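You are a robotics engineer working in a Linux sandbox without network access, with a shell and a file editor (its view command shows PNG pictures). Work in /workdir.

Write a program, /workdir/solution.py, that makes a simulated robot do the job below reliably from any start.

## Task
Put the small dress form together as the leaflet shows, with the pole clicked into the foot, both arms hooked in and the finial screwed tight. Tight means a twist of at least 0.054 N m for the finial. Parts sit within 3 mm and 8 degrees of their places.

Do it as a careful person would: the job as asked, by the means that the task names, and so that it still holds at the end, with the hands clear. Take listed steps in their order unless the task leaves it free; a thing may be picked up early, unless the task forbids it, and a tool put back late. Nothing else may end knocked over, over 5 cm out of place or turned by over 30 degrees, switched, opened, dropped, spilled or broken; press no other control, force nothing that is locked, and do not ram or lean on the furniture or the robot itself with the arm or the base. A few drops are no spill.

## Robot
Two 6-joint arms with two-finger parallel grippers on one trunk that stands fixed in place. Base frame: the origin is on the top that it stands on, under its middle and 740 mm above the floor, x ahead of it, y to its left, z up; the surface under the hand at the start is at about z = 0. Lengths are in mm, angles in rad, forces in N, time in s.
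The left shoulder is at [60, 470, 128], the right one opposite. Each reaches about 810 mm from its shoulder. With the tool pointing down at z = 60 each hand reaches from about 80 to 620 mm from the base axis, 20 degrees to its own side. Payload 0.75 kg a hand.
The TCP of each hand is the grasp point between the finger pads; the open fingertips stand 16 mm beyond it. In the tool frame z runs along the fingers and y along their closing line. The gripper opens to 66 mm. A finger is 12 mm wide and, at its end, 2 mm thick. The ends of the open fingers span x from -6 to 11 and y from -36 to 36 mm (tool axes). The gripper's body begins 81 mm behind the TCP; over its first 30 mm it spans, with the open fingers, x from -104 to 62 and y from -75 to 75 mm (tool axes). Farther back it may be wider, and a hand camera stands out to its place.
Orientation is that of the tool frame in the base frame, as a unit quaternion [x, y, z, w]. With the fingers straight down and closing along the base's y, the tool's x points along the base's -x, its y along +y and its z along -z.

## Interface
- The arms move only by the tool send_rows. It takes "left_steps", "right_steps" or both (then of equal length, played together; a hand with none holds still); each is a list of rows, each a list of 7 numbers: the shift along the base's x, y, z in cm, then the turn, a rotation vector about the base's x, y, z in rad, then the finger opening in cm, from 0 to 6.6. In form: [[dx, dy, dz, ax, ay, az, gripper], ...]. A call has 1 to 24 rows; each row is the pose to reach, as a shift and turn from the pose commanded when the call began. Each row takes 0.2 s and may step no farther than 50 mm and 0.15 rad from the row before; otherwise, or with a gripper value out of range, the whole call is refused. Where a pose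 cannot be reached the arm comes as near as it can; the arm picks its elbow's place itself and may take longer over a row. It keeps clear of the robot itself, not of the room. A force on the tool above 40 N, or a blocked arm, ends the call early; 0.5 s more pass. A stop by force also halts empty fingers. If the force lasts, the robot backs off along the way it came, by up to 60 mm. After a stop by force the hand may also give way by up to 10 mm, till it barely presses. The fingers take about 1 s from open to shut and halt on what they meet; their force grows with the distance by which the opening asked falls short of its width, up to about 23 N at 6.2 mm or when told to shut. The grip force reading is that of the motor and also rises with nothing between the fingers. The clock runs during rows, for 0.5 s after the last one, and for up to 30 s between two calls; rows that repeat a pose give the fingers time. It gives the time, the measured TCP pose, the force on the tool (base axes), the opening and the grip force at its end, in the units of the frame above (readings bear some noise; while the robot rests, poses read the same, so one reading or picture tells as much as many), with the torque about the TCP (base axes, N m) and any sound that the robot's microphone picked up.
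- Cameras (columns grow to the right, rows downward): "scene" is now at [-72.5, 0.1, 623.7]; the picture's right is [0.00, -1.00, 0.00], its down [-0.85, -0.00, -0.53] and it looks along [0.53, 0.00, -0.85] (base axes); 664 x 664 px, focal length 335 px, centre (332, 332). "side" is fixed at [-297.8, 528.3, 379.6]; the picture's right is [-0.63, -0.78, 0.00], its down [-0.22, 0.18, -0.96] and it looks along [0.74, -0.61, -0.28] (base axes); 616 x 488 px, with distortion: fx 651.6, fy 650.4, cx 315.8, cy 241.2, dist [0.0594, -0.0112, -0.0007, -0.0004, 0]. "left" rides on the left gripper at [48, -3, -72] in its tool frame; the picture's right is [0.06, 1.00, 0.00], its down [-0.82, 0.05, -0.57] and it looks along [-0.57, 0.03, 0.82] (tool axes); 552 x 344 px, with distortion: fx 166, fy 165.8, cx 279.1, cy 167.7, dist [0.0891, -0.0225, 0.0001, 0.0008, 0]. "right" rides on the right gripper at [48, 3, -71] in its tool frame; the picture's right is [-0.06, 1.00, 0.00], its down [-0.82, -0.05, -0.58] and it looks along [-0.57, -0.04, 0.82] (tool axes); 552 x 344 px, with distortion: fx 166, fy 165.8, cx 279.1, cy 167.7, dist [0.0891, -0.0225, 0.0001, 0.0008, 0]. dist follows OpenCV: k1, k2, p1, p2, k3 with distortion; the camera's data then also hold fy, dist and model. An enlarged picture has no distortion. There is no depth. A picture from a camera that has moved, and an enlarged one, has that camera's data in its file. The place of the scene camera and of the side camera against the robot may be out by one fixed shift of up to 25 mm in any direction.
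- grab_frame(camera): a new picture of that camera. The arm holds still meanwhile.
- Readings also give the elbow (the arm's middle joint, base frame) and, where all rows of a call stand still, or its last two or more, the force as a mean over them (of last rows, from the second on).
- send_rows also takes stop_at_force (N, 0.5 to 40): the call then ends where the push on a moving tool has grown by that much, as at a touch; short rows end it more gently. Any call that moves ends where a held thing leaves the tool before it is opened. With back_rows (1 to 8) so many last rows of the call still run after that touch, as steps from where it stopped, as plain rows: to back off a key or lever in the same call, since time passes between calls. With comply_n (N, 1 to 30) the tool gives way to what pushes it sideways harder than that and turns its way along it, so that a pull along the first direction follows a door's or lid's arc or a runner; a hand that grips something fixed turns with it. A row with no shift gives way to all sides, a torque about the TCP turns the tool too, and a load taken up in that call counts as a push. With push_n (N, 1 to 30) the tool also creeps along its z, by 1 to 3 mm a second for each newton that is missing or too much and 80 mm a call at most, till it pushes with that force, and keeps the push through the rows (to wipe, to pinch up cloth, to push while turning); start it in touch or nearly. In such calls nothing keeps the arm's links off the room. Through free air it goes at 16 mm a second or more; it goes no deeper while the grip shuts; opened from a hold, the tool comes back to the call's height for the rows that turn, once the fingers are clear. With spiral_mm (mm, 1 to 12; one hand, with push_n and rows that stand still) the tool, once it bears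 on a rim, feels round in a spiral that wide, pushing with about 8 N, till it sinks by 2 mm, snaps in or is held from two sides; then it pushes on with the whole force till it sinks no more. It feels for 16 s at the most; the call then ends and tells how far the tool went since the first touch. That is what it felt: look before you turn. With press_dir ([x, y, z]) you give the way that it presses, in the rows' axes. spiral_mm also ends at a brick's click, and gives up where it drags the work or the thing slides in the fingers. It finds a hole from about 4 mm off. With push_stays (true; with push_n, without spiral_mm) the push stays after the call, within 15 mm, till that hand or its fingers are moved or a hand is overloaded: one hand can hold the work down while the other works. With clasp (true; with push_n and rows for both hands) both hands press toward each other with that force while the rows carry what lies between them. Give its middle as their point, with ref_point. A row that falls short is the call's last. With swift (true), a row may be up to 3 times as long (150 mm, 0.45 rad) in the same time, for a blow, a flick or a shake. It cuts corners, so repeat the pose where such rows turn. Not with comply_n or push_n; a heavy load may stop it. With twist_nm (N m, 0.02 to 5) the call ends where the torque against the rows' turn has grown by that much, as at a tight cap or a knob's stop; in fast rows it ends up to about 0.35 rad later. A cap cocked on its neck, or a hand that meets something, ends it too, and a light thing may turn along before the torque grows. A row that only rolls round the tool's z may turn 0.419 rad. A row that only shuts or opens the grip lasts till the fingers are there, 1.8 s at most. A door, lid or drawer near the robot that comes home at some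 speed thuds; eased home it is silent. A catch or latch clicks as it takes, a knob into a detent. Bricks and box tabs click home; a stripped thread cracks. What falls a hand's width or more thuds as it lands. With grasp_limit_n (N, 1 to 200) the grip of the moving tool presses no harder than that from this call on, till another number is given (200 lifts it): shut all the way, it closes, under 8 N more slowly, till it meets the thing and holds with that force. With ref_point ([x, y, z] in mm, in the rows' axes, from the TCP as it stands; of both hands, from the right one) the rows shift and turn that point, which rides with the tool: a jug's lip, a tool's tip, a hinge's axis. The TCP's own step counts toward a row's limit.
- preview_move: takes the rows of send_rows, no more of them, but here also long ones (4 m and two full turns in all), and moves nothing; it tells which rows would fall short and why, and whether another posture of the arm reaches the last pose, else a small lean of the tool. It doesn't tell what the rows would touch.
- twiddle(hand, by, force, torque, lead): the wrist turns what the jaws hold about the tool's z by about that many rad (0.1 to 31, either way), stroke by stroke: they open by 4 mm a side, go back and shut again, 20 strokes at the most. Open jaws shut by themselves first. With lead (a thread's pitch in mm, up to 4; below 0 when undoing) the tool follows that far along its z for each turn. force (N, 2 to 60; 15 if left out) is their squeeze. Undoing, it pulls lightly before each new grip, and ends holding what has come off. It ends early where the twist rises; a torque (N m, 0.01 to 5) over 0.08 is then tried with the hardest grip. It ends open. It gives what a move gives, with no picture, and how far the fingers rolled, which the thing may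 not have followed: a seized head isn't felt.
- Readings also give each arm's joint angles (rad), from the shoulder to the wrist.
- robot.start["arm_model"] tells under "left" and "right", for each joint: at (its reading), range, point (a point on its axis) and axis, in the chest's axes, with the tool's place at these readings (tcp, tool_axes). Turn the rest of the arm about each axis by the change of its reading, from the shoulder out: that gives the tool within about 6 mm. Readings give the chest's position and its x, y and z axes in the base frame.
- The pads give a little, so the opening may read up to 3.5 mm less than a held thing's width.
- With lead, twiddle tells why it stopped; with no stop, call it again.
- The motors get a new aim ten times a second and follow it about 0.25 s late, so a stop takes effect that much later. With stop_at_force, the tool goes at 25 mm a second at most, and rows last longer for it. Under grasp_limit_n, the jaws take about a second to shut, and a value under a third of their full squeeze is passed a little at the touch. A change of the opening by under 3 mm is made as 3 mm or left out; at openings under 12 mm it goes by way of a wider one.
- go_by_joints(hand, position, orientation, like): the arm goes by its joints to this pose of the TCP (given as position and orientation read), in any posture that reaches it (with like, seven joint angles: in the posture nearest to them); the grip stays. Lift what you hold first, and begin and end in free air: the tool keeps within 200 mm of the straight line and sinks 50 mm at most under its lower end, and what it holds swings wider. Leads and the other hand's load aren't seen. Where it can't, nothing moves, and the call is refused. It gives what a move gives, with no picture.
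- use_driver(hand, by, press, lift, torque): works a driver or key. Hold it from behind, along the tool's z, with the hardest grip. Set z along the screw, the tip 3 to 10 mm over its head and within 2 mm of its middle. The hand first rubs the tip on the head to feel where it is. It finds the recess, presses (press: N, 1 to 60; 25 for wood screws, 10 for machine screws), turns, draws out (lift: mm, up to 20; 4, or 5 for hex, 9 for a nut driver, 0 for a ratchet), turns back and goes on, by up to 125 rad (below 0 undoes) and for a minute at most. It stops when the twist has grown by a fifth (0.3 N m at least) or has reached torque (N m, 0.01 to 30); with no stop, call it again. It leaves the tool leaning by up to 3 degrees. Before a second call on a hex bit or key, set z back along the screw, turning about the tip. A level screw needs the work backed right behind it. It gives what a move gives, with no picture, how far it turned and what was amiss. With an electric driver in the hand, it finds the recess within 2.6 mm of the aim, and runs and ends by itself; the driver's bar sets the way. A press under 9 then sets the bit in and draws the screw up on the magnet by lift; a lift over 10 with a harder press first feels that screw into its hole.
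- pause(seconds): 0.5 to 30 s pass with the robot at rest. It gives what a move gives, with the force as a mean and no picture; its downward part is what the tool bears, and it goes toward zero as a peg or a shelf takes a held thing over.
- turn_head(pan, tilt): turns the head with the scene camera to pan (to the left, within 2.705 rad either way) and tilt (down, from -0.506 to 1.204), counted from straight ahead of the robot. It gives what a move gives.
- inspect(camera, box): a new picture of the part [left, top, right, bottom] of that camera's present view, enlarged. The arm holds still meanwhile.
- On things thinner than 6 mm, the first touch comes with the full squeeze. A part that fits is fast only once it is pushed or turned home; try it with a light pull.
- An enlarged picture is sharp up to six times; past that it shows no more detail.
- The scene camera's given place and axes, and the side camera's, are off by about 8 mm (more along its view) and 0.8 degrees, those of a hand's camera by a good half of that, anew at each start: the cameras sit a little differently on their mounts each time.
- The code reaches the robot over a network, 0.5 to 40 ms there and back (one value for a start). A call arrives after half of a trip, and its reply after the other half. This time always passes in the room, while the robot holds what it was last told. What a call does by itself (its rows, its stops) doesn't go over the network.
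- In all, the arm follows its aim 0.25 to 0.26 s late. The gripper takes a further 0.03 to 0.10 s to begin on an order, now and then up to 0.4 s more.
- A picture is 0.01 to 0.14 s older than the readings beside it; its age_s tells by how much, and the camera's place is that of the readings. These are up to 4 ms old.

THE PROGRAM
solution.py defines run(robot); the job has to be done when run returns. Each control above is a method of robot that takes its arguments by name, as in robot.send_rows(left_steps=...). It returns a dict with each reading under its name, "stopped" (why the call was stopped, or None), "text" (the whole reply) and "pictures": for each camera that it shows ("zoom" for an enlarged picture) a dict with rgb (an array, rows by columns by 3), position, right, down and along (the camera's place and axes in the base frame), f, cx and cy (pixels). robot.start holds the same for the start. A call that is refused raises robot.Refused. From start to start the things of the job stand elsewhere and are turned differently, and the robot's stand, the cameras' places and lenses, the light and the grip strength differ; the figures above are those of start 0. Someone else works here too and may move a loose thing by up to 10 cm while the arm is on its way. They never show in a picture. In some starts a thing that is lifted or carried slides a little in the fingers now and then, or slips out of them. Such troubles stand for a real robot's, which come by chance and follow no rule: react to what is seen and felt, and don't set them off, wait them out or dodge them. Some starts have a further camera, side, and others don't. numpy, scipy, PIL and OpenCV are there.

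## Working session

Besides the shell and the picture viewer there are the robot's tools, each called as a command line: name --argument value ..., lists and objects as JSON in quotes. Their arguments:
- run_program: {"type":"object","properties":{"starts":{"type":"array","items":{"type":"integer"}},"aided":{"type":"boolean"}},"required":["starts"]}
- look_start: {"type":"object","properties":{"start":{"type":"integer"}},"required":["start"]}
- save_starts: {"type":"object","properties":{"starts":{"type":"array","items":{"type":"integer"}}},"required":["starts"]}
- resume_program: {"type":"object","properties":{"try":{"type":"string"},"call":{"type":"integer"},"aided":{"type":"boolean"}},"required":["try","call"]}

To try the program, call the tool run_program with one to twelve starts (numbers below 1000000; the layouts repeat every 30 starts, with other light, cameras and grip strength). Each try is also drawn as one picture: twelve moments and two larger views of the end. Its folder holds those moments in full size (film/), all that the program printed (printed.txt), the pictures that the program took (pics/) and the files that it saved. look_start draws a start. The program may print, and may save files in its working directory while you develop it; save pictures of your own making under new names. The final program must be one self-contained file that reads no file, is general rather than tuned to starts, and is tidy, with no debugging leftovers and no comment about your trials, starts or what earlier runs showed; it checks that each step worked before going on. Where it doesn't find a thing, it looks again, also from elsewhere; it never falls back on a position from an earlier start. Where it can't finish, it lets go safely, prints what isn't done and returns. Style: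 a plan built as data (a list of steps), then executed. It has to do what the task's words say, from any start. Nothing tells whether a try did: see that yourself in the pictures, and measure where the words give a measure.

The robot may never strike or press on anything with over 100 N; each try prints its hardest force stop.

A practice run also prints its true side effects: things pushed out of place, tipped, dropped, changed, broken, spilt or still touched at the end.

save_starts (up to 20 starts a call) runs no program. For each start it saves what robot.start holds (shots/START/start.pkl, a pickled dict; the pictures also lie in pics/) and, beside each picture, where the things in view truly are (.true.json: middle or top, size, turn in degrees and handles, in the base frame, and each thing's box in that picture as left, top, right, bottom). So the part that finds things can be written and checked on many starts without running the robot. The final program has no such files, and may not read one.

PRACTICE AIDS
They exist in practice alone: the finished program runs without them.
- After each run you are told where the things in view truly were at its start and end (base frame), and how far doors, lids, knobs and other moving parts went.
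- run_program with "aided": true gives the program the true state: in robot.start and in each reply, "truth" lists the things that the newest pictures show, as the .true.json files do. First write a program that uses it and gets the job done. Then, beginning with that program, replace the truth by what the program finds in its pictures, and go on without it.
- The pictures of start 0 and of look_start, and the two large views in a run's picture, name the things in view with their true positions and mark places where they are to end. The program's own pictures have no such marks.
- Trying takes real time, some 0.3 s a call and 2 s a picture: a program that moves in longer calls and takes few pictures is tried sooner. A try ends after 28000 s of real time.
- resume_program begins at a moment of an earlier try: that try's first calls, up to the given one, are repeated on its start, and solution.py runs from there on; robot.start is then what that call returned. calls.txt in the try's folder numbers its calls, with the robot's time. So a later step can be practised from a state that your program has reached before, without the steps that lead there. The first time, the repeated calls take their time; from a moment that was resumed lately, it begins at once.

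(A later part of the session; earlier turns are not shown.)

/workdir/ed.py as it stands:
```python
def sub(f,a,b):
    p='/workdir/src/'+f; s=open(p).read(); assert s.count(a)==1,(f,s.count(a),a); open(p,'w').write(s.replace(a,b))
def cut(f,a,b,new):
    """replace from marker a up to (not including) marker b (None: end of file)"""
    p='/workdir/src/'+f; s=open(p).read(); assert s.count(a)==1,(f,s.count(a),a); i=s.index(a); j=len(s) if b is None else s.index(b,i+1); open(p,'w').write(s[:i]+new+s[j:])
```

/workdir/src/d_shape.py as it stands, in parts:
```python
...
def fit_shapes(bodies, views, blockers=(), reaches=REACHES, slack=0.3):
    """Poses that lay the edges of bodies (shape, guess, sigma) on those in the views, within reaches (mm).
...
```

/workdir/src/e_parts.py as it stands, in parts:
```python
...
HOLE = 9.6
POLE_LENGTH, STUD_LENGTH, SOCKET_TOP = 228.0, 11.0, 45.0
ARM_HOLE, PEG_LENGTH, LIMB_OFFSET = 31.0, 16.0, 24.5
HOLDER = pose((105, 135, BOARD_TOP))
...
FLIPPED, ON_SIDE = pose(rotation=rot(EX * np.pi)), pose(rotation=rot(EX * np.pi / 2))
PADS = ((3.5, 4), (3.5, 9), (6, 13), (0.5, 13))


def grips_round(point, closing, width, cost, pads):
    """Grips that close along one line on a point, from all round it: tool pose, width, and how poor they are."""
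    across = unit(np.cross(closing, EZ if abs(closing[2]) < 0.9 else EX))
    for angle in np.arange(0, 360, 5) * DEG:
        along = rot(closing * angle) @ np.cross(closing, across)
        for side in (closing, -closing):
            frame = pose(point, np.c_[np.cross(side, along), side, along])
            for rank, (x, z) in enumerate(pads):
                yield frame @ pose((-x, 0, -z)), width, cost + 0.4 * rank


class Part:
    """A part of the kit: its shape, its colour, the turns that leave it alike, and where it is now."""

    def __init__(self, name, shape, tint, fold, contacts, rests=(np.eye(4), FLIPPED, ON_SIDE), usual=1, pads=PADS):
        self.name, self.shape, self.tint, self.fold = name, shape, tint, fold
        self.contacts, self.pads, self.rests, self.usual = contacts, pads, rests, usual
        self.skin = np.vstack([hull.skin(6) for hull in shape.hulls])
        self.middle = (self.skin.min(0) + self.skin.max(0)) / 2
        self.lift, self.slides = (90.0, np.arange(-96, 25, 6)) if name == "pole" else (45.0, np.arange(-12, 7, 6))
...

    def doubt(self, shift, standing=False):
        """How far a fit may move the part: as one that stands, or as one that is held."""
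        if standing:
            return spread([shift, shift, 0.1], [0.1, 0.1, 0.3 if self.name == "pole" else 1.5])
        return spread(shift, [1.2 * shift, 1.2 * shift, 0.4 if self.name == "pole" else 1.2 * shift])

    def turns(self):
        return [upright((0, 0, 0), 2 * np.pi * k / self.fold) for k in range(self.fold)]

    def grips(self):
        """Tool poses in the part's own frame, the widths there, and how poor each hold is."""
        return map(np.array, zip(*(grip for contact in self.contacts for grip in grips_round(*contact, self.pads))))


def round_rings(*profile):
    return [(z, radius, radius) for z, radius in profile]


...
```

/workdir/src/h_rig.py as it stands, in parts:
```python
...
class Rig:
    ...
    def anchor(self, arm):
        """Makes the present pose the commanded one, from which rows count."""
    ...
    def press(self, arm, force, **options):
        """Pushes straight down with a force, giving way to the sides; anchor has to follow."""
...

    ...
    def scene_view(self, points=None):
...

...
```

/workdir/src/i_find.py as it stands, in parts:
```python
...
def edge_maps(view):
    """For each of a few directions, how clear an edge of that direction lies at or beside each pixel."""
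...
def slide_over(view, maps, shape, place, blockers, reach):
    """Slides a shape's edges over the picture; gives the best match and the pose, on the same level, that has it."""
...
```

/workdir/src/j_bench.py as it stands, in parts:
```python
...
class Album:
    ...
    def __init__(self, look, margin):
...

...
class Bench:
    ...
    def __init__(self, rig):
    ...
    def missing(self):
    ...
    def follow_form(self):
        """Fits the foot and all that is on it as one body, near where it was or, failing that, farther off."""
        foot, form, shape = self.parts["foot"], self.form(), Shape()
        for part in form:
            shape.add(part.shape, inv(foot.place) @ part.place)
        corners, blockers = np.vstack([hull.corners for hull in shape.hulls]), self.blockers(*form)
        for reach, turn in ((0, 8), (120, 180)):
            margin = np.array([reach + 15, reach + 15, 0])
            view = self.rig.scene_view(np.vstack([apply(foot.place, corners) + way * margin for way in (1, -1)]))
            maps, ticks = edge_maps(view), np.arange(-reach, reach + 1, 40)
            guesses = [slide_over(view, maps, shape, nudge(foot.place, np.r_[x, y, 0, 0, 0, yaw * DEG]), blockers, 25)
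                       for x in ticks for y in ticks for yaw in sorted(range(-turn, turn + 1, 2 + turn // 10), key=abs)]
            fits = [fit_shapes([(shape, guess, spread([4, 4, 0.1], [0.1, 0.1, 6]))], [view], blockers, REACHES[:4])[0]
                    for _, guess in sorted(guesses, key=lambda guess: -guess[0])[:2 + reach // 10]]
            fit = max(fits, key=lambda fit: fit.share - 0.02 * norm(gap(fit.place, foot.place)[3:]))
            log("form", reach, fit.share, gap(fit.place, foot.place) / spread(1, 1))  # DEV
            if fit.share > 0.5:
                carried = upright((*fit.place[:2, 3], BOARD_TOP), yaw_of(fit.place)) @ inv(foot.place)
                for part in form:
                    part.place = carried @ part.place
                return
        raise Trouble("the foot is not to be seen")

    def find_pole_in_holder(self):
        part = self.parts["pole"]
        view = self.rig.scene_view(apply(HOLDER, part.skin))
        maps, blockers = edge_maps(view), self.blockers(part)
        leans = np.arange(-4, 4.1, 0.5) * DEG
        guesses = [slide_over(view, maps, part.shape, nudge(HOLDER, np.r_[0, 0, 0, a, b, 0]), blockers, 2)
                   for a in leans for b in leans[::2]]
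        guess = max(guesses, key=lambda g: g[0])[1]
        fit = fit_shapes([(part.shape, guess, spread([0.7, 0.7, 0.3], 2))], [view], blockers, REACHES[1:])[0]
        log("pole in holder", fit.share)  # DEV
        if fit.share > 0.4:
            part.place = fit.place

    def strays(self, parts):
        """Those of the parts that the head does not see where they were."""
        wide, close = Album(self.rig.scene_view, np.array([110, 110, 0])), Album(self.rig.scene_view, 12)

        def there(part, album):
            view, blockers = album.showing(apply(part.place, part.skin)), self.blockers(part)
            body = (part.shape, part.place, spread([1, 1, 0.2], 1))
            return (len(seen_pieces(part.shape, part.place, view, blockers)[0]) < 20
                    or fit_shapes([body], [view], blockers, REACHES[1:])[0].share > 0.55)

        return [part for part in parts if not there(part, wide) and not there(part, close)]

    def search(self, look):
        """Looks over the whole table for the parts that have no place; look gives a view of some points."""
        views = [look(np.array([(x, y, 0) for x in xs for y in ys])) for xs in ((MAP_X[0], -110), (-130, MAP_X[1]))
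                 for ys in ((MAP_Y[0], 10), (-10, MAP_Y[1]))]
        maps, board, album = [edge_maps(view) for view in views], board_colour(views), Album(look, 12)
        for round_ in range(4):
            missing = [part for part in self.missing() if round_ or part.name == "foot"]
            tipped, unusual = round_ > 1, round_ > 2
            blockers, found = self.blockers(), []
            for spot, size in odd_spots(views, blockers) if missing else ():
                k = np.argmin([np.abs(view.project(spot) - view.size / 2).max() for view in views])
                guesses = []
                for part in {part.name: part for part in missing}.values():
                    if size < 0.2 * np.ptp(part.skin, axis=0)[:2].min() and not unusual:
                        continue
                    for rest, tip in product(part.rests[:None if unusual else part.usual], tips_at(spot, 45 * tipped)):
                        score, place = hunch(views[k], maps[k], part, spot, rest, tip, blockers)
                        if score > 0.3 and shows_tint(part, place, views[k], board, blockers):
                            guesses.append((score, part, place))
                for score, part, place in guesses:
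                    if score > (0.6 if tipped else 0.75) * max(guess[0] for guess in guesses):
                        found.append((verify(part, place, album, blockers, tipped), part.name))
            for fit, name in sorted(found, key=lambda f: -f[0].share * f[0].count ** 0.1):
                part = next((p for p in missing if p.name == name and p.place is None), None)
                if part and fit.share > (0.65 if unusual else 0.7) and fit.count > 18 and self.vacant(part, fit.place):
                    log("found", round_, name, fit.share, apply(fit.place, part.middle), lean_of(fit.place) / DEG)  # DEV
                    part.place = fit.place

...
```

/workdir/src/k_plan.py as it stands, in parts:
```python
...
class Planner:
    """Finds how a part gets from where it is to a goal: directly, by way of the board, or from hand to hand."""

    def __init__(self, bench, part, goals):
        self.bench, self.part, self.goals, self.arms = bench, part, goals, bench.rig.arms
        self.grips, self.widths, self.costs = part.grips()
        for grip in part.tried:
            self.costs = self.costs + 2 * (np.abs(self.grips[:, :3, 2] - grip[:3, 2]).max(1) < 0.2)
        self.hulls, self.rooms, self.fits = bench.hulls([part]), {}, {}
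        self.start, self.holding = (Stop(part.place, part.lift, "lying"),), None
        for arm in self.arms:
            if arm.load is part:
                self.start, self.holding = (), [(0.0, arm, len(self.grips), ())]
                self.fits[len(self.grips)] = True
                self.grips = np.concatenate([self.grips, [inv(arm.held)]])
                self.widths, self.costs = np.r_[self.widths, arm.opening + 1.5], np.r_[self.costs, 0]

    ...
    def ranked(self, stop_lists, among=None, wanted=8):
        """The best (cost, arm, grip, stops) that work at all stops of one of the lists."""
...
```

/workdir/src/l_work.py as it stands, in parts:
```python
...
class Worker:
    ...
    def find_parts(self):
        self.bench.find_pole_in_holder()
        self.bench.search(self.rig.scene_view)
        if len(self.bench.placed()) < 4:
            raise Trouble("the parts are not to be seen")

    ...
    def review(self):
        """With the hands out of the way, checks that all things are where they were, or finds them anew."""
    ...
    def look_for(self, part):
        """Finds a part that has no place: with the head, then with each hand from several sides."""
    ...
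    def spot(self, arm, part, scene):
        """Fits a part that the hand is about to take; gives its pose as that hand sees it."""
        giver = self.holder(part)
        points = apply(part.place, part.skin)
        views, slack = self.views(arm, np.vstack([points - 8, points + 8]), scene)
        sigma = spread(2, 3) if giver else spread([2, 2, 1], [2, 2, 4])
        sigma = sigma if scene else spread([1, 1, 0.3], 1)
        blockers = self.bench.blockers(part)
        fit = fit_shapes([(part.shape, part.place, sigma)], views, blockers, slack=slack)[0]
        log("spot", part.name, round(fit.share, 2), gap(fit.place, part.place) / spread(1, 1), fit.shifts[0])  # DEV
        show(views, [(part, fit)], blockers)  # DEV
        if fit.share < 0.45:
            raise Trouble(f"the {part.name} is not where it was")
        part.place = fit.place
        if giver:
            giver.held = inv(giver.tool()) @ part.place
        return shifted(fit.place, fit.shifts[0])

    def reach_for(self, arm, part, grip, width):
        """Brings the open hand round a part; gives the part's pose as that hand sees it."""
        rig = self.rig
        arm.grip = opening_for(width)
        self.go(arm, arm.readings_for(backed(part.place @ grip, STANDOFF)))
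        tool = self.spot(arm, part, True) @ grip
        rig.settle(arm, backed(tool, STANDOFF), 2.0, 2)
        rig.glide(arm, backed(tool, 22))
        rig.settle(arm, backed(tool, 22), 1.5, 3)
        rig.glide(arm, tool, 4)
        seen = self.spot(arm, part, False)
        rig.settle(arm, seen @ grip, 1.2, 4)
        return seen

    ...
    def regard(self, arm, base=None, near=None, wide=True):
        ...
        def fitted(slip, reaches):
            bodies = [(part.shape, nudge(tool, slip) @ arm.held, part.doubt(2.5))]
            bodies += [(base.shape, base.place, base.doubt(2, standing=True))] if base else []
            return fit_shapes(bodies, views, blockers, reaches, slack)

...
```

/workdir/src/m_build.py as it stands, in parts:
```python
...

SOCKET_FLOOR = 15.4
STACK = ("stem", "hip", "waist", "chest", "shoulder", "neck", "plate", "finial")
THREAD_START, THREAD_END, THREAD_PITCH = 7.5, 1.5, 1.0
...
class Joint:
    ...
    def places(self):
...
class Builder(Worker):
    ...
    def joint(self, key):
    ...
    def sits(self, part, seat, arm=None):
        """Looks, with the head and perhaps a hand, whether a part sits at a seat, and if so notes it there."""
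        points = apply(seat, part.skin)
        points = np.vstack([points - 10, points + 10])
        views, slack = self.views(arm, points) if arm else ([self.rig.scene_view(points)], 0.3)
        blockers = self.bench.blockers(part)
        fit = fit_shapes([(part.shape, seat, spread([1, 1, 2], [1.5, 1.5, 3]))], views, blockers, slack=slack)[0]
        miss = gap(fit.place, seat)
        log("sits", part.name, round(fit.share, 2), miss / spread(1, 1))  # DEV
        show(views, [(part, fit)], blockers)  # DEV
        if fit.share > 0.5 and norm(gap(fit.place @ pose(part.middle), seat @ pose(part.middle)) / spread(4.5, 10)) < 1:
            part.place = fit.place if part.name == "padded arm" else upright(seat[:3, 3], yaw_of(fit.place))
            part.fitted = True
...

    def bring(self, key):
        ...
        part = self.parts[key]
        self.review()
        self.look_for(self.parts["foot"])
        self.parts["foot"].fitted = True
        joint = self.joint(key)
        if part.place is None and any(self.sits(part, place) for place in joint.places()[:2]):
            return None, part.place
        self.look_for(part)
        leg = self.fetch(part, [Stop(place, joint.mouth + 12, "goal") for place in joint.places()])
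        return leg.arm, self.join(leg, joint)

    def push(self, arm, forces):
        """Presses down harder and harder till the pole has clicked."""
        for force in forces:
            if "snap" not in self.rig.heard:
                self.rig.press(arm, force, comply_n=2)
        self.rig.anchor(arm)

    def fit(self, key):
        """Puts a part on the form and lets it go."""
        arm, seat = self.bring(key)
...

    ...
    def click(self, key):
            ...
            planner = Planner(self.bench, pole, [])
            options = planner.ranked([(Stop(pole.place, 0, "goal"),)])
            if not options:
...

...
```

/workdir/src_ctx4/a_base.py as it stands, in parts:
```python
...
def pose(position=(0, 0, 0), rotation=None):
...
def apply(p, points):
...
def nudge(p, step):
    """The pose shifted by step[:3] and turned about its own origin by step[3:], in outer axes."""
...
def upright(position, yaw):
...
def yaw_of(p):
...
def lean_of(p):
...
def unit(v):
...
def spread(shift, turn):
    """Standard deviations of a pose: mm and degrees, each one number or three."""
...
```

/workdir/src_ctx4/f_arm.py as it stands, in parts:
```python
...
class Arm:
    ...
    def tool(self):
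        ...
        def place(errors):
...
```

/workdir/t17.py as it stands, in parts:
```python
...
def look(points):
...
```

View /workdir/m1.png

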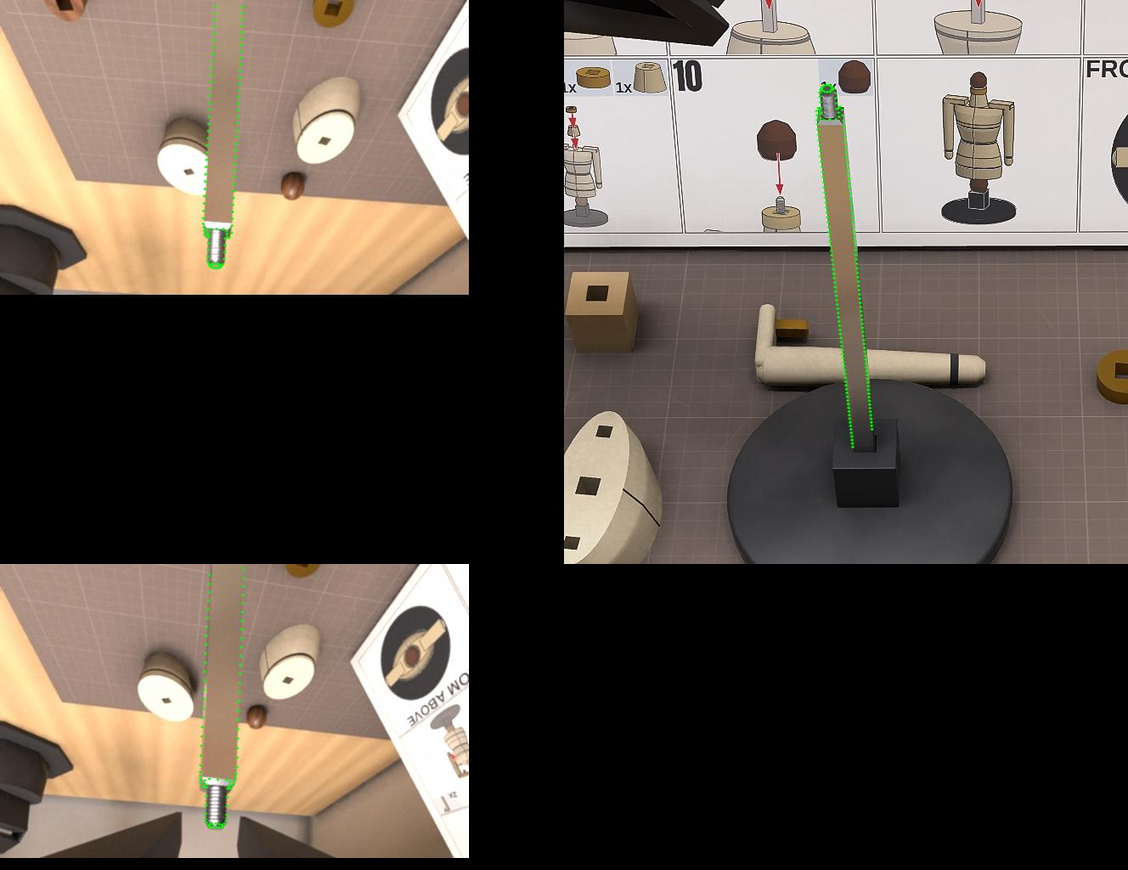

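```bash
cd /workdir && python3 - <<'E'
from ed import *
cut('e_parts.py','    def doubt(self','    def turns(self','''    def doubt(self, shift, turn):
        """How far a fit may move the part. An upright pole shows too little of its turn to go by."""
        blind = self.name == "pole" and (self.place is None or lean_of(self.place) < 0.5)
        return spread(shift, turn * np.array([1, 1, 0.02 if blind else 1]))

''')
cut('e_parts.py','    def grips(self','def round_rings','''    def grips(self, contacts, pads):
        """Tool poses in the part's own frame, the widths there, and how poor each hold is."""
        return map(np.array, zip(*(grip for contact in contacts for grip in grips_round(*contact, pads))))


''')
s=open('src/e_parts.py').read()
# move grips() out of the class into grips_round
i=s.index('def grips_round'); j=s.index('class Part:')
s=s[:i]+'''def grips_at(contacts, pads):
    """Tool poses, widths and costs of the grips from all round that close on contacts (point, line, width, cost)."""
    grips = []
    for point, closing, width, cost in contacts:
        across = unit(np.cross(closing, EZ if abs(closing[2]) < 0.9 else EX))
        for angle, side in product(np.arange(0, 360, 5) * DEG, (closing, -closing)):
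            along = rot(closing * angle) @ np.cross(closing, across)
            frame = pose(point, np.c_[np.cross(side, along), side, along])
            grips += [(frame @ pose((-x, 0, -z)), width, cost + 0.4 * rank) for rank, (x, z) in enumerate(pads)]
    return map(np.array, zip(*grips))


'''+s[j:]
i=s.index('\n    def grips(self'); j=s.index('def round_rings'); s=s[:i]+'\n\n'+s[j:]
s=s.replace("PADS = ((3.5, 4), (3.5, 9), (6, 13), (0.5, 13))\n","PADS = ((3.5, 4), (3.5, 9), (6, 13), (0.5, 13))\nSTUD_HOLD = [((POLE_LENGTH + 2) * EZ, way, 6.0, 0) for way in (EX, EY)], PADS[1:2]\n")
s=s.replace("POLE_LENGTH, STUD_LENGTH, SOCKET_TOP = 228.0, 11.0, 45.0","POLE_LENGTH, STUD_LENGTH, SOCKET_TOP, SOCKET_FLOOR = 228.0, 11.0, 45.0, 15.4")
open('src/e_parts.py','w').write(s)
sub('m_build.py','SOCKET_FLOOR = 15.4\n','')
sub('k_plan.py','def __init__(self, bench, part, goals):','def __init__(self, bench, part, goals, hold=None):')
sub('k_plan.py','= part.grips()','= grips_at(*(hold or (part.contacts, part.pads)))')
cut('j_bench.py','    def find_pole_in_holder','    def strays','''    def find_standing_pole(self):
        """Looks for the pole in its holder and in the foot; in both it may lean."""
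        pole, foot, leans = self.parts["pole"], self.parts["foot"], np.arange(-4, 4.1, 0.5) * DEG
        for stand in [HOLDER] + ([foot.place @ pose(SOCKET_FLOOR * EZ)] if foot.fitted else []):
            view = self.rig.scene_view(apply(stand, pole.skin))
            maps, blockers = edge_maps(view), self.blockers(pole)
            guesses = [slide_over(view, maps, pole.shape, nudge(stand, np.r_[0, 0, 0, a, b, 0]), blockers, 2)
                       for a in leans for b in leans[::2]]
            body = (pole.shape, max(guesses, key=lambda guess: guess[0])[1], pole.doubt([0.7, 0.7, 0.3], 2))
            fit = fit_shapes([body], [view], blockers, REACHES[1:])[0]
            log("standing pole", fit.share, gap(fit.place, stand) / spread(1, 1))  # DEV
            if fit.share > 0.55:
                pole.place, pole.fitted = fit.place, stand is not HOLDER
                return

''')
sub('j_bench.py','''        views = [look(np.array([(x, y, 0) for x in xs''','''        if self.parts["pole"].place is None:
            self.find_standing_pole()
        if not self.missing():
            return
        views = [look(np.array([(x, y, 0) for x in xs''')
sub('j_bench.py','spread([1, 1, 0.2], 1))','part.doubt([1, 1, 0.2], 1))')
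sub('j_bench.py','''        for part in form:
            shape.add(''','''        for part in form:
            if part.name != "padded arm":
                part.place = upright((*foot.place[:2, 3], part.place[2, 3]), yaw_of(part.place))
            shape.add(''')
sub('l_work.py','''        self.bench.find_pole_in_holder()
''','')
sub('l_work.py','''        sigma = spread(2, 3) if giver else spread([2, 2, 1], [2, 2, 4])
        sigma = sigma if scene else spread([1, 1, 0.3], 1)
''','''        sigma = part.doubt(2, 3) if giver else part.doubt([2, 2, 1], (2, 2, 4))
        sigma = sigma if scene else part.doubt([1, 1, 0.3], 1)
''')
sub('l_work.py','seen = self.spot(arm, part, False)','seen = self.spot(arm, part, part.name == "pole")')
sub('l_work.py','part.doubt(2.5))]','part.doubt(2.5, 3))]')
sub('l_work.py','base.doubt(2, standing=True))]','base.doubt([2, 2, 0.1], (0.1, 0.1, 1.5)))]')
sub('m_build.py','spread([1, 1, 2], [1.5, 1.5, 3]))], views','part.doubt([1, 1, 2], (1.5, 1.5, 3)))], views')
sub('m_build.py','''        if part.place is None and any(self.sits(part, place) for place in joint.places()[:2]):
            return None, part.place
        self.look_for(part)
''','''        if part.place is None and not any(self.sits(part, place) for place in joint.places()[:2]):
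            self.look_for(part)
        if part.fitted:
            return None, part.place
''')
cut('m_build.py','    def push(self','    def fit(self','''    def push(self, arm, forces):
        """Presses down harder and harder till the pole has clicked or the fingers lose their hold."""
        height = arm.tool()[2, 3]
        for force in forces:
            if "snap" in self.rig.heard or arm.tool()[2, 3] < height - 8 or self.rig.press(arm, force, comply_n=2):
                break
        self.rig.anchor(arm)

''')
cut('m_build.py','''            self.review()
            pole.contacts''','''            options = planner.ranked(''','''            pole.place, pole.fitted = None, False
            self.fit(key)
            planner = Planner(self.bench, pole, [], STUD_HOLD)
''')
E
sed -n '/def click/,/def stroke/p' src/m_build.py; sed -n '/def sits/,/def push/p' src/m_build.py
```

```text
    def click(self, key):
        """Where the pole has not clicked under a hold on its sides, takes it by the stud and bears on its shoulder."""
        if "snap" not in self.rig.heard:
            pole = self.parts[key]
            pole.place, pole.fitted = None, False
            self.fit(key)
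            planner = Planner(self.bench, pole, [], STUD_HOLD)
            options = planner.ranked([(Stop(pole.place, 0, "goal"),)])
            if not options:
                raise Trouble("the top of the pole is out of reach")
            leg = planner.leg(options[0])
            self.reach_for(leg.arm, pole, leg.grip, leg.width)
            if self.rig.jaws(leg.arm, 0, grasp_limit_n=200) > 2:
                self.push(leg.arm, TOP_PUSHES)
            self.let_go(leg.arm)
        if "snap" not in self.rig.heard:
            raise Trouble("the pole did not click")

    def stroke(self, arm, tools, squeeze, stops=1):
    def sits(self, part, seat, arm=None):
        """Looks, with the head and perhaps a hand, whether a part sits at a seat, and if so notes it there."""
        points = apply(seat, part.skin)
        points = np.vstack([points - 10, points + 10])
        views, slack = self.views(arm, points) if arm else ([self.rig.scene_view(points)], 0.3)
        blockers = self.bench.blockers(part)
        fit = fit_shapes([(part.shape, seat, part.doubt([1, 1, 2], (1.5, 1.5, 3)))], views, blockers, slack=slack)[0]
        miss = gap(fit.place, seat)
        log("sits", part.name, round(fit.share, 2), miss / spread(1, 1))  # DEV
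        show(views, [(part, fit)], blockers)  # DEV
        if fit.share > 0.5 and norm(gap(fit.place @ pose(part.middle), seat @ pose(part.middle)) / spread(4.5, 10)) < 1:
            part.place = fit.place if part.name == "padded arm" else upright(seat[:3, 3], yaw_of(fit.place))
            part.fitted = True
        return part.fitted

    def bring(self, key):
        """Brings a part to its seat; gives the arm that holds it there, and the seat."""
        part = self.parts[key]
        self.review()
        self.look_for(self.parts["foot"])
        self.parts["foot"].fitted = True
        joint = self.joint(key)
        if part.place is None and not any(self.sits(part, place) for place in joint.places()[:2]):
            self.look_for(part)
        if part.fitted:
            return None, part.place
        leg = self.fetch(part, [Stop(place, joint.mouth + 12, "goal") for place in joint.places()])
        return leg.arm, self.join(leg, joint)

    def push(self, arm, forces):
```

```bash
cd /workdir && ls && wc -l src/* && cat full.py
```

```text
__pycache__
dev.py
devc.py
ed.py
exp1.py
exp10.py
exp11.py
exp12.py
exp13.py
exp2.py
exp3.py
exp4.py
exp5.py
exp6.py
exp7.py
exp8.py
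exp9.py
full.py
grid.pkl
kin.py
lib.py
m1.png
m2.png
mont.py
pics
plot.py
rec.py
runs
shots
solution.py
src
src_ctx4
start0
t1.py
t10.py
t11.py
t12.py
t13.py
t14.py
t15.py
t16.py
t17.py
t2.py
t3.py
t4.py
t5.py
t6.py
t7.py
t8.py
t9.py
t_find.py
t_grid.py
t_hand.py
t_kin.py
t_multi.py
t_orbit.py
t_plan.py
t_route.py
t_shape.py
t_spots.py
t_views.py
truth.py
views0.pkl
   100 src/a_base.py
    87 src/b_view.py
   140 src/c_grid.py
   242 src/d_shape.py
   127 src/e_parts.py
   161 src/f_arm.py
   127 src/g_space.py
   183 src/h_rig.py
   136 src/i_find.py
   173 src/j_bench.py
   209 src/k_plan.py
   292 src/l_work.py
   222 src/m_build.py
    51 src/n_run.py
  2250 total
exec(open('/workdir/lib.py').read()); exec(open('/workdir/devc.py').read()); DUMP.append(1)
import traceback
FROM=None; UPTO=7; SIDE_PUSHES=(8,)
def brief(robot,foot):
    return [(t['name'][:8],(np.array(t['centre'])-foot).astype(int).tolist(),t['tilt'],int(t['yaw'])) for t in robot.truth.values()]
def trouble_hook(w,step):
    log('TROUBLE in',step[0],'call',w.rig.robot.n); log(brief(w.rig.robot,w.foot0)); save_state(w,'t%d'%w.rig.robot.n)
def run(robot):
    first=0
    if FROM: robot,w=resume(robot,FROM[0]); first=FROM[1]; w.foot0=w.__dict__.get('foot0',np.zeros(3))
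    else:
        robot=Recorder(robot); w=Builder(robot); w.foot0=foot_of(robot) if 'truth' in robot.start else np.zeros(3)
    for n,step in list(enumerate(PLAN))[first:UPTO]:
        log('=====',n,step[0],'call',robot.n,'cpu',round(time.process_time()-T0),'real',round(time.time()-T1))
        try: ok=carry_out(w,step)
        except Exception: traceback.print_exc(file=sys.stdout); return
        if n==1 and 'truth' in robot.start: log('CHECK',check(w.bench,robot.start['truth'],w.foot0))
        if not ok: log('GAVE UP',step[0]); succeeds(w,'let go',Builder.stand_down); return
        if n>=3: save_state(w,'p%d'%(n+1))
    log('DONE',robot.n,round(time.time()-T1))
```

```bash
cd /workdir && cat src/a_base.py src/b_view.py src/c_grid.py
```

```text
"""Puts the small dress form together: pole, stem, four body blocks, two arms, neck, plate, finial.

The arms are soft and read their own place badly, so everything is measured by sight. The grid on the
project board is the common frame ("world") of all cameras; known shapes are fitted to picture edges.
Lengths are in mm, angles in rad. A pose is a 4 x 4 matrix.
"""
import copy
from itertools import product

import cv2
import numpy as np
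from scipy.ndimage import gaussian_filter1d
from scipy.spatial import ConvexHull
from scipy.spatial.transform import Rotation

DEG = np.pi / 180
EX, EY, EZ = np.eye(3)
BOARD_TOP = 9.0


class Trouble(Exception):
    """A step that did not work."""


# ---------------------------------------------------------------- geometry

def rot(vector):
    return cv2.Rodrigues(np.asarray(vector, float))[0]


def rotvec(matrix):
    return Rotation.from_matrix(matrix[:3, :3]).as_rotvec()


def pose(position=(0, 0, 0), rotation=None):
    out = np.eye(4)
    out[:3, 3] = position
    if rotation is not None:
        out[:3, :3] = rotation
    return out


def inv(p):
    return pose(-p[:3, :3].T @ p[:3, 3], p[:3, :3].T)


def apply(p, points):
    return np.asarray(points, float) @ p[:3, :3].T + p[:3, 3]


def nudge(p, step):
    """The pose shifted by step[:3] and turned about its own origin by step[3:], in outer axes."""
    return pose(p[:3, 3] + step[:3], rot(step[3:]) @ p[:3, :3])


def gap(a, b):
    """The step that nudges pose b to pose a."""
    return np.r_[a[:3, 3] - b[:3, 3], rotvec(a[:3, :3] @ b[:3, :3].T)]


def shifted(p, shift):
    return pose(p[:3, 3] + shift, p[:3, :3])


def upright(position, yaw):
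    return pose(position, rot(EZ * yaw))


def aimed(position, azimuth, lean, roll=0.0):
    """Tool pose whose fingers lean from straight down toward an azimuth; at roll 0 its camera is beneath."""
    return pose(position, rot(EZ * azimuth) @ rot(EY * (np.pi - lean)) @ rot(EZ * roll))


def backed(tool, distance):
    return shifted(tool, -distance * tool[:3, 2])


def yaw_of(p):
    return np.arctan2(p[1, 0] - p[0, 1], p[0, 0] + p[1, 1])


def lean_of(p):
    return np.arccos(np.clip(p[2, 2], -1, 1))


def wrap(angle, period=2 * np.pi):
    return (angle + period / 2) % period - period / 2


def norm(v):
    return np.linalg.norm(v, axis=-1)


def unit(v):
    return v / np.maximum(norm(v), 1e-12)[..., None]


def spread(shift, turn):
    """Standard deviations of a pose: mm and degrees, each one number or three."""
    return np.r_[np.ones(3) * shift, np.ones(3) * turn * DEG]
# ---------------------------------------------------------------- pictures

class View:
    """A picture without distortion and the pose of its camera (right, down, along) in the world."""

    def __init__(self, picture, camera):
        self.rgb = np.asarray(picture["rgb"], np.float32)
        self.f = float(picture["f"])
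        self.centre = np.array([picture["cx"], picture["cy"]], float) - 0.5
        if "dist" in picture:
            lens = [np.array([[self.f, 0, self.centre[0]], [0, fy, self.centre[1]], [0, 0, 1]])
                    for fy in (picture["fy"], self.f)]
            self.rgb = cv2.undistort(self.rgb, lens[0], np.array(picture["dist"], float), None, lens[1])
        self.size = np.array(self.rgb.shape[1::-1])
        self.camera = camera
        self.log = np.log(cv2.GaussianBlur(self.rgb, (0, 0), 0.6) + 12)

    def project(self, points):
        local = apply(inv(self.camera), points)
        return self.f * local[..., :2] / np.maximum(local[..., 2:], 1e-3) + self.centre

    def rays(self, pixels):
        xy = (np.asarray(pixels, float) - self.centre) / self.f
        return np.concatenate([xy, np.ones_like(xy[..., :1])], -1) @ self.camera[:3, :3].T

    def on_level(self, pixels, z):
        rays, eye = self.rays(pixels), self.camera[:3, 3]
        return eye + rays * ((z - eye[2]) / np.minimum(rays[..., 2:], -1e-6))

    def inside(self, pixels, margin=2):
        return np.all((pixels >= margin) & (pixels < self.size - 1 - margin), axis=-1)

    def sees(self, points, margin=2):
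        return self.inside(self.project(points), margin) & (self.depth(points) > 10)

    def depth(self, points):
        return (points - self.camera[:3, 3]) @ self.camera[:3, 2]

    def frame(self, points, tangents):
        """Pixels of points on an edge, and the unit tangents and normals of the edge in the picture."""
        pixels = self.project(points)
        along = unit(self.project(points + 0.05 * tangents) - pixels)
        return pixels, along, np.stack([along[:, 1], -along[:, 0]], -1)

    def slopes(self, points, normals):
        """How far pixels move along their normals for each mm that their points move in the world."""
        local = apply(inv(self.camera), points)
        z = local[:, 2:]
        rows = np.c_[normals, -np.sum(normals * local[:, :2], 1, keepdims=True) / z] * self.f / z
        return rows @ self.camera[:3, :3].T


def sample(image, pixels):
    if not len(pixels):
        return np.zeros(pixels.shape[:-1] + image.shape[2:], np.float32)
    flat = np.clip(pixels, -1e4, 1e4).reshape(len(pixels), -1, 2).astype(np.float32)
    out = cv2.remap(image, flat[..., 0], flat[..., 1], cv2.INTER_LINEAR, borderMode=cv2.BORDER_REPLICATE)
    return out.reshape(pixels.shape[:-1] + image.shape[2:])


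def strips(image, pixels, along, normals, offsets, half_length):
    """Profiles of an image across an edge, each a mean over a short piece of it."""
    lengths = np.linspace(-1, 1, 7)[None, :] * np.reshape(half_length, (-1, 1))
    grid = (pixels[:, None, None] + offsets[None, :, None, None] * normals[:, None, None]
            + lengths[:, None, :, None] * along[:, None, None])
    return sample(image, grid).mean(2)


def peaks(profiles, offsets, preference):
    """Offset and height of the best local maximum in each profile."""
    middle = profiles[:, 1:-1]
    is_peak = (middle >= profiles[:, :-2]) & (middle > profiles[:, 2:])
    at = np.argmax(np.where(is_peak, middle * preference[..., 1:-1], -1e9), 1) + 1
    row = np.arange(len(at))
    a, b, c = profiles[row, at - 1], profiles[row, at], profiles[row, at + 1]
    fine = np.clip(0.5 * (a - c) / np.minimum(a - 2 * b + c, -1e-9), -1, 1)
    return offsets[at] + fine * (offsets[1] - offsets[0]), np.where(is_peak[row, at - 1], b, 0)


def solve_step(rows, misses, sigma, offset, information):
    """One robust least-squares step with a prior; gives the step and the information gained."""
    step = np.zeros(rows.shape[1])
    for scale in (6, 3, 1.5, 1.5):
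        weights = 1 / (1 + ((misses - rows @ step) / (scale * sigma)) ** 2) ** 2 / sigma ** 2
        gained = rows.T @ (rows * weights[:, None])
        step = np.linalg.solve(gained + information, rows.T @ (weights * misses) - information @ offset)
    return step, gained
# ---------------------------------------------------------------- the board's grid

GRID_STEP = 50.0
BOARD_X, BOARD_Y = (-170.0, 350.0), (-350.0, 350.0)


def line_image(view):
    """Thin bright lines on the dull board; zero near strong edges and on other colours."""
    grey = view.log.mean(2)
    ridge = grey - cv2.GaussianBlur(grey, (0, 0), 2.2)
    calm = cv2.medianBlur(view.log, 5)
    level = calm.mean(2)
    kernel = np.ones((7, 7), np.uint8)
    contrast = cv2.dilate(level, kernel) - cv2.erode(level, kernel)
    warmth = calm[..., 0] - calm[..., 2]
    board = (contrast < 0.16) & (level > 3.9) & (level < 5.3) & (warmth > -0.1) & (warmth < 0.45)
    board = cv2.erode(board.astype(np.uint8), np.ones((3, 3), np.uint8))
    return np.clip(ridge, -0.05, 0.08) * board, board


def over_board(points, margin=0.0):
    return ((points[..., 0] > BOARD_X[0] - margin) & (points[..., 0] < BOARD_X[1] + margin)
            & (np.abs(points[..., 1]) < BOARD_Y[1] + margin))


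def board_shift(view, ticks):
    """The shift of the camera (x and y among ticks) that lays the board's rim on its edge in the picture."""
    along_x, along_y = (np.arange(low + 10, high, 10) for low, high in (BOARD_X, BOARD_Y))
    rim = [(x, y, side, 0) for x, side in zip(BOARD_X, (-1, 1)) for y in along_y]
    rim = np.array(rim + [(x, y, 0, side) for y, side in zip(BOARD_Y, (-1, 1)) for x in along_x])
    level = view.log.mean(2)

    def contrast(shift):
        outer, inner = (np.c_[rim[:, :2] - shift[:2] + way * rim[:, 2:], np.full(len(rim), 5)] for way in (14, -14))
        step = sample(level, view.project(outer)) - sample(level, view.project(inner))
        return np.sum(np.clip(step, -0.2, 0.5) * (view.sees(outer) & view.sees(inner)))

    return max((np.array([x, y, 0]) for x in ticks for y in ticks), key=contrast)


def sharpest_turn(rays, weights, family, reach, bin_width):
    """The turn (about the family's axis and z) that gathers the pixels of one family of lines best."""
    def score(about_axis, about_z):
        turned = rays @ rot(np.eye(3)[family] * about_axis + EZ * about_z).T.astype(np.float32)
        angle = np.arctan2(turned[:, family], -turned[:, 2])
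        counts = np.bincount(((angle + 3.2) / bin_width).astype(int), weights)
        broad = gaussian_filter1d(counts, 5)
        return np.sum((gaussian_filter1d(counts, 0.7) - broad) ** 2 / (broad + 3 * weights.mean()))

    best = np.zeros(2)
    for width, step in ((reach, 0.6 * DEG), (0.6 * DEG, 0.15 * DEG)):
        ticks = np.arange(-np.ceil(width / step), np.ceil(width / step) + 1) * step
        best = max((best + (a, b) for a in ticks for b in ticks), key=lambda t: score(*t))
    return best


def seek_grid(view, lines, reach):
    """Rough camera pose from the directions, spacing and phase of the grid, up to whole squares."""
    rows, columns = np.nonzero(lines > 0.012)
    pixels = np.c_[columns, rows]
    near = over_board(view.on_level(pixels, BOARD_TOP), 60)
    if near.sum() < 300:
        return None
    pixels, weights = pixels[near], lines[rows, columns][near]
    keep = np.argsort(-weights)[:6000]
    pixels, weights = pixels[keep], weights[keep]
    rays = view.rays(pixels).astype(np.float32)
    (rx, rz0), (ry, rz1) = (sharpest_turn(rays, weights, k, reach, 1.0 / view.f) for k in (0, 1))
    x_axis, y_axis = rot([0, ry, rz1]).T @ EX, rot([rx, 0, rz0]).T @ EY
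    u, _, vt = np.linalg.svd(np.array([x_axis, y_axis, np.cross(x_axis, y_axis)]))
    turn = u @ vt
    rays = rays @ turn.T
    slope = rays[:, :2] / np.maximum(-rays[:, 2:], 1e-3)
    eye = view.camera[:3, 3]
    found = []
    for height in (eye[2] - BOARD_TOP) + np.arange(-22, 22.1, 0.5):
        total, shift = 0.0, []
        for k in (0, 1):
            phase = (eye[k] + height * slope[:, k]) % GRID_STEP
            counts = np.bincount((phase * 2).astype(int) % 100, weights, 100)
            counts = gaussian_filter1d(counts, 1.5, mode="wrap")
            total += counts.max()
            shift.append(-wrap((np.argmax(counts) + 0.5) / 2, GRID_STEP))
        found.append((total, eye[0] + shift[0], eye[1] + shift[1], height + BOARD_TOP))
    return pose(max(found)[1:], turn @ view.camera[:3, :3])


def grid_pieces():
    points, tangents = [], []
    for x in np.arange(-150, 301, GRID_STEP):
        for y in np.arange(-325, 326, 10.0):
            points.append((x, y, BOARD_TOP))
            tangents.append(EY)
    for y in np.arange(-300, 301, GRID_STEP):
        for x in np.arange(-145, 326, 10.0):
            points.append((x, y, BOARD_TOP))
            tangents.append(EX)
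    return np.array(points), np.array(tangents)


GRID_POINTS, GRID_TANGENTS = grid_pieces()


def track_grid(views, camera, sigma, reaches=(4, 3, 2, 1.5)):
    """Camera pose that lays the grid on its lines in views taken from one place.

    Gives the pose, its information matrix, and the number and share of line pieces that were found.
    """
    images = [line_image(v) for v in views]
    prior, information = camera, np.diag(1 / sigma ** 2)
    gained, count, share = np.zeros((6, 6)), 0, 0.0
    for reach in reaches:
        rows, misses, tried = [], [], 0
        offsets = np.arange(-reach - 0.5, reach + 0.6, 0.5)
        for view, (lines, board) in zip(views, images):
            view.camera = camera
            pixels, along, normals = view.frame(GRID_POINTS, GRID_TANGENTS)
            seen = view.inside(pixels, 6) & (view.depth(GRID_POINTS) > 20)
            seen[seen] = board[tuple(np.round(pixels[seen]).astype(int).T[::-1])] > 0
            if not seen.any():
                continue
            points, pixels, along, normals = GRID_POINTS[seen], pixels[seen], along[seen], normals[seen]
            half = norm(view.project(points + 4 * GRID_TANGENTS[seen]) - pixels)
            miss, height = peaks(strips(lines, pixels, along, normals, offsets, half), offsets,
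                                 np.ones_like(offsets))
            good = height > 0.012
            tried += len(good)
            slopes = view.slopes(points[good], normals[good])
            rows.append(-np.c_[slopes, np.cross(points[good] - camera[:3, 3], slopes)])
            misses.append(miss[good])
        if sum(map(len, misses)) < 12:
            return prior, np.zeros((6, 6)), 0, 0.0
        rows, misses = np.concatenate(rows), np.concatenate(misses)
        step, gained = solve_step(rows, misses, 0.4, gap(camera, prior), information)
        camera = nudge(camera, step)
        count = int(np.sum(np.abs(misses - rows @ step) < 0.6))
        share = count / tried
    for view in views:
        view.camera = camera
    return camera, gained, count, share
```

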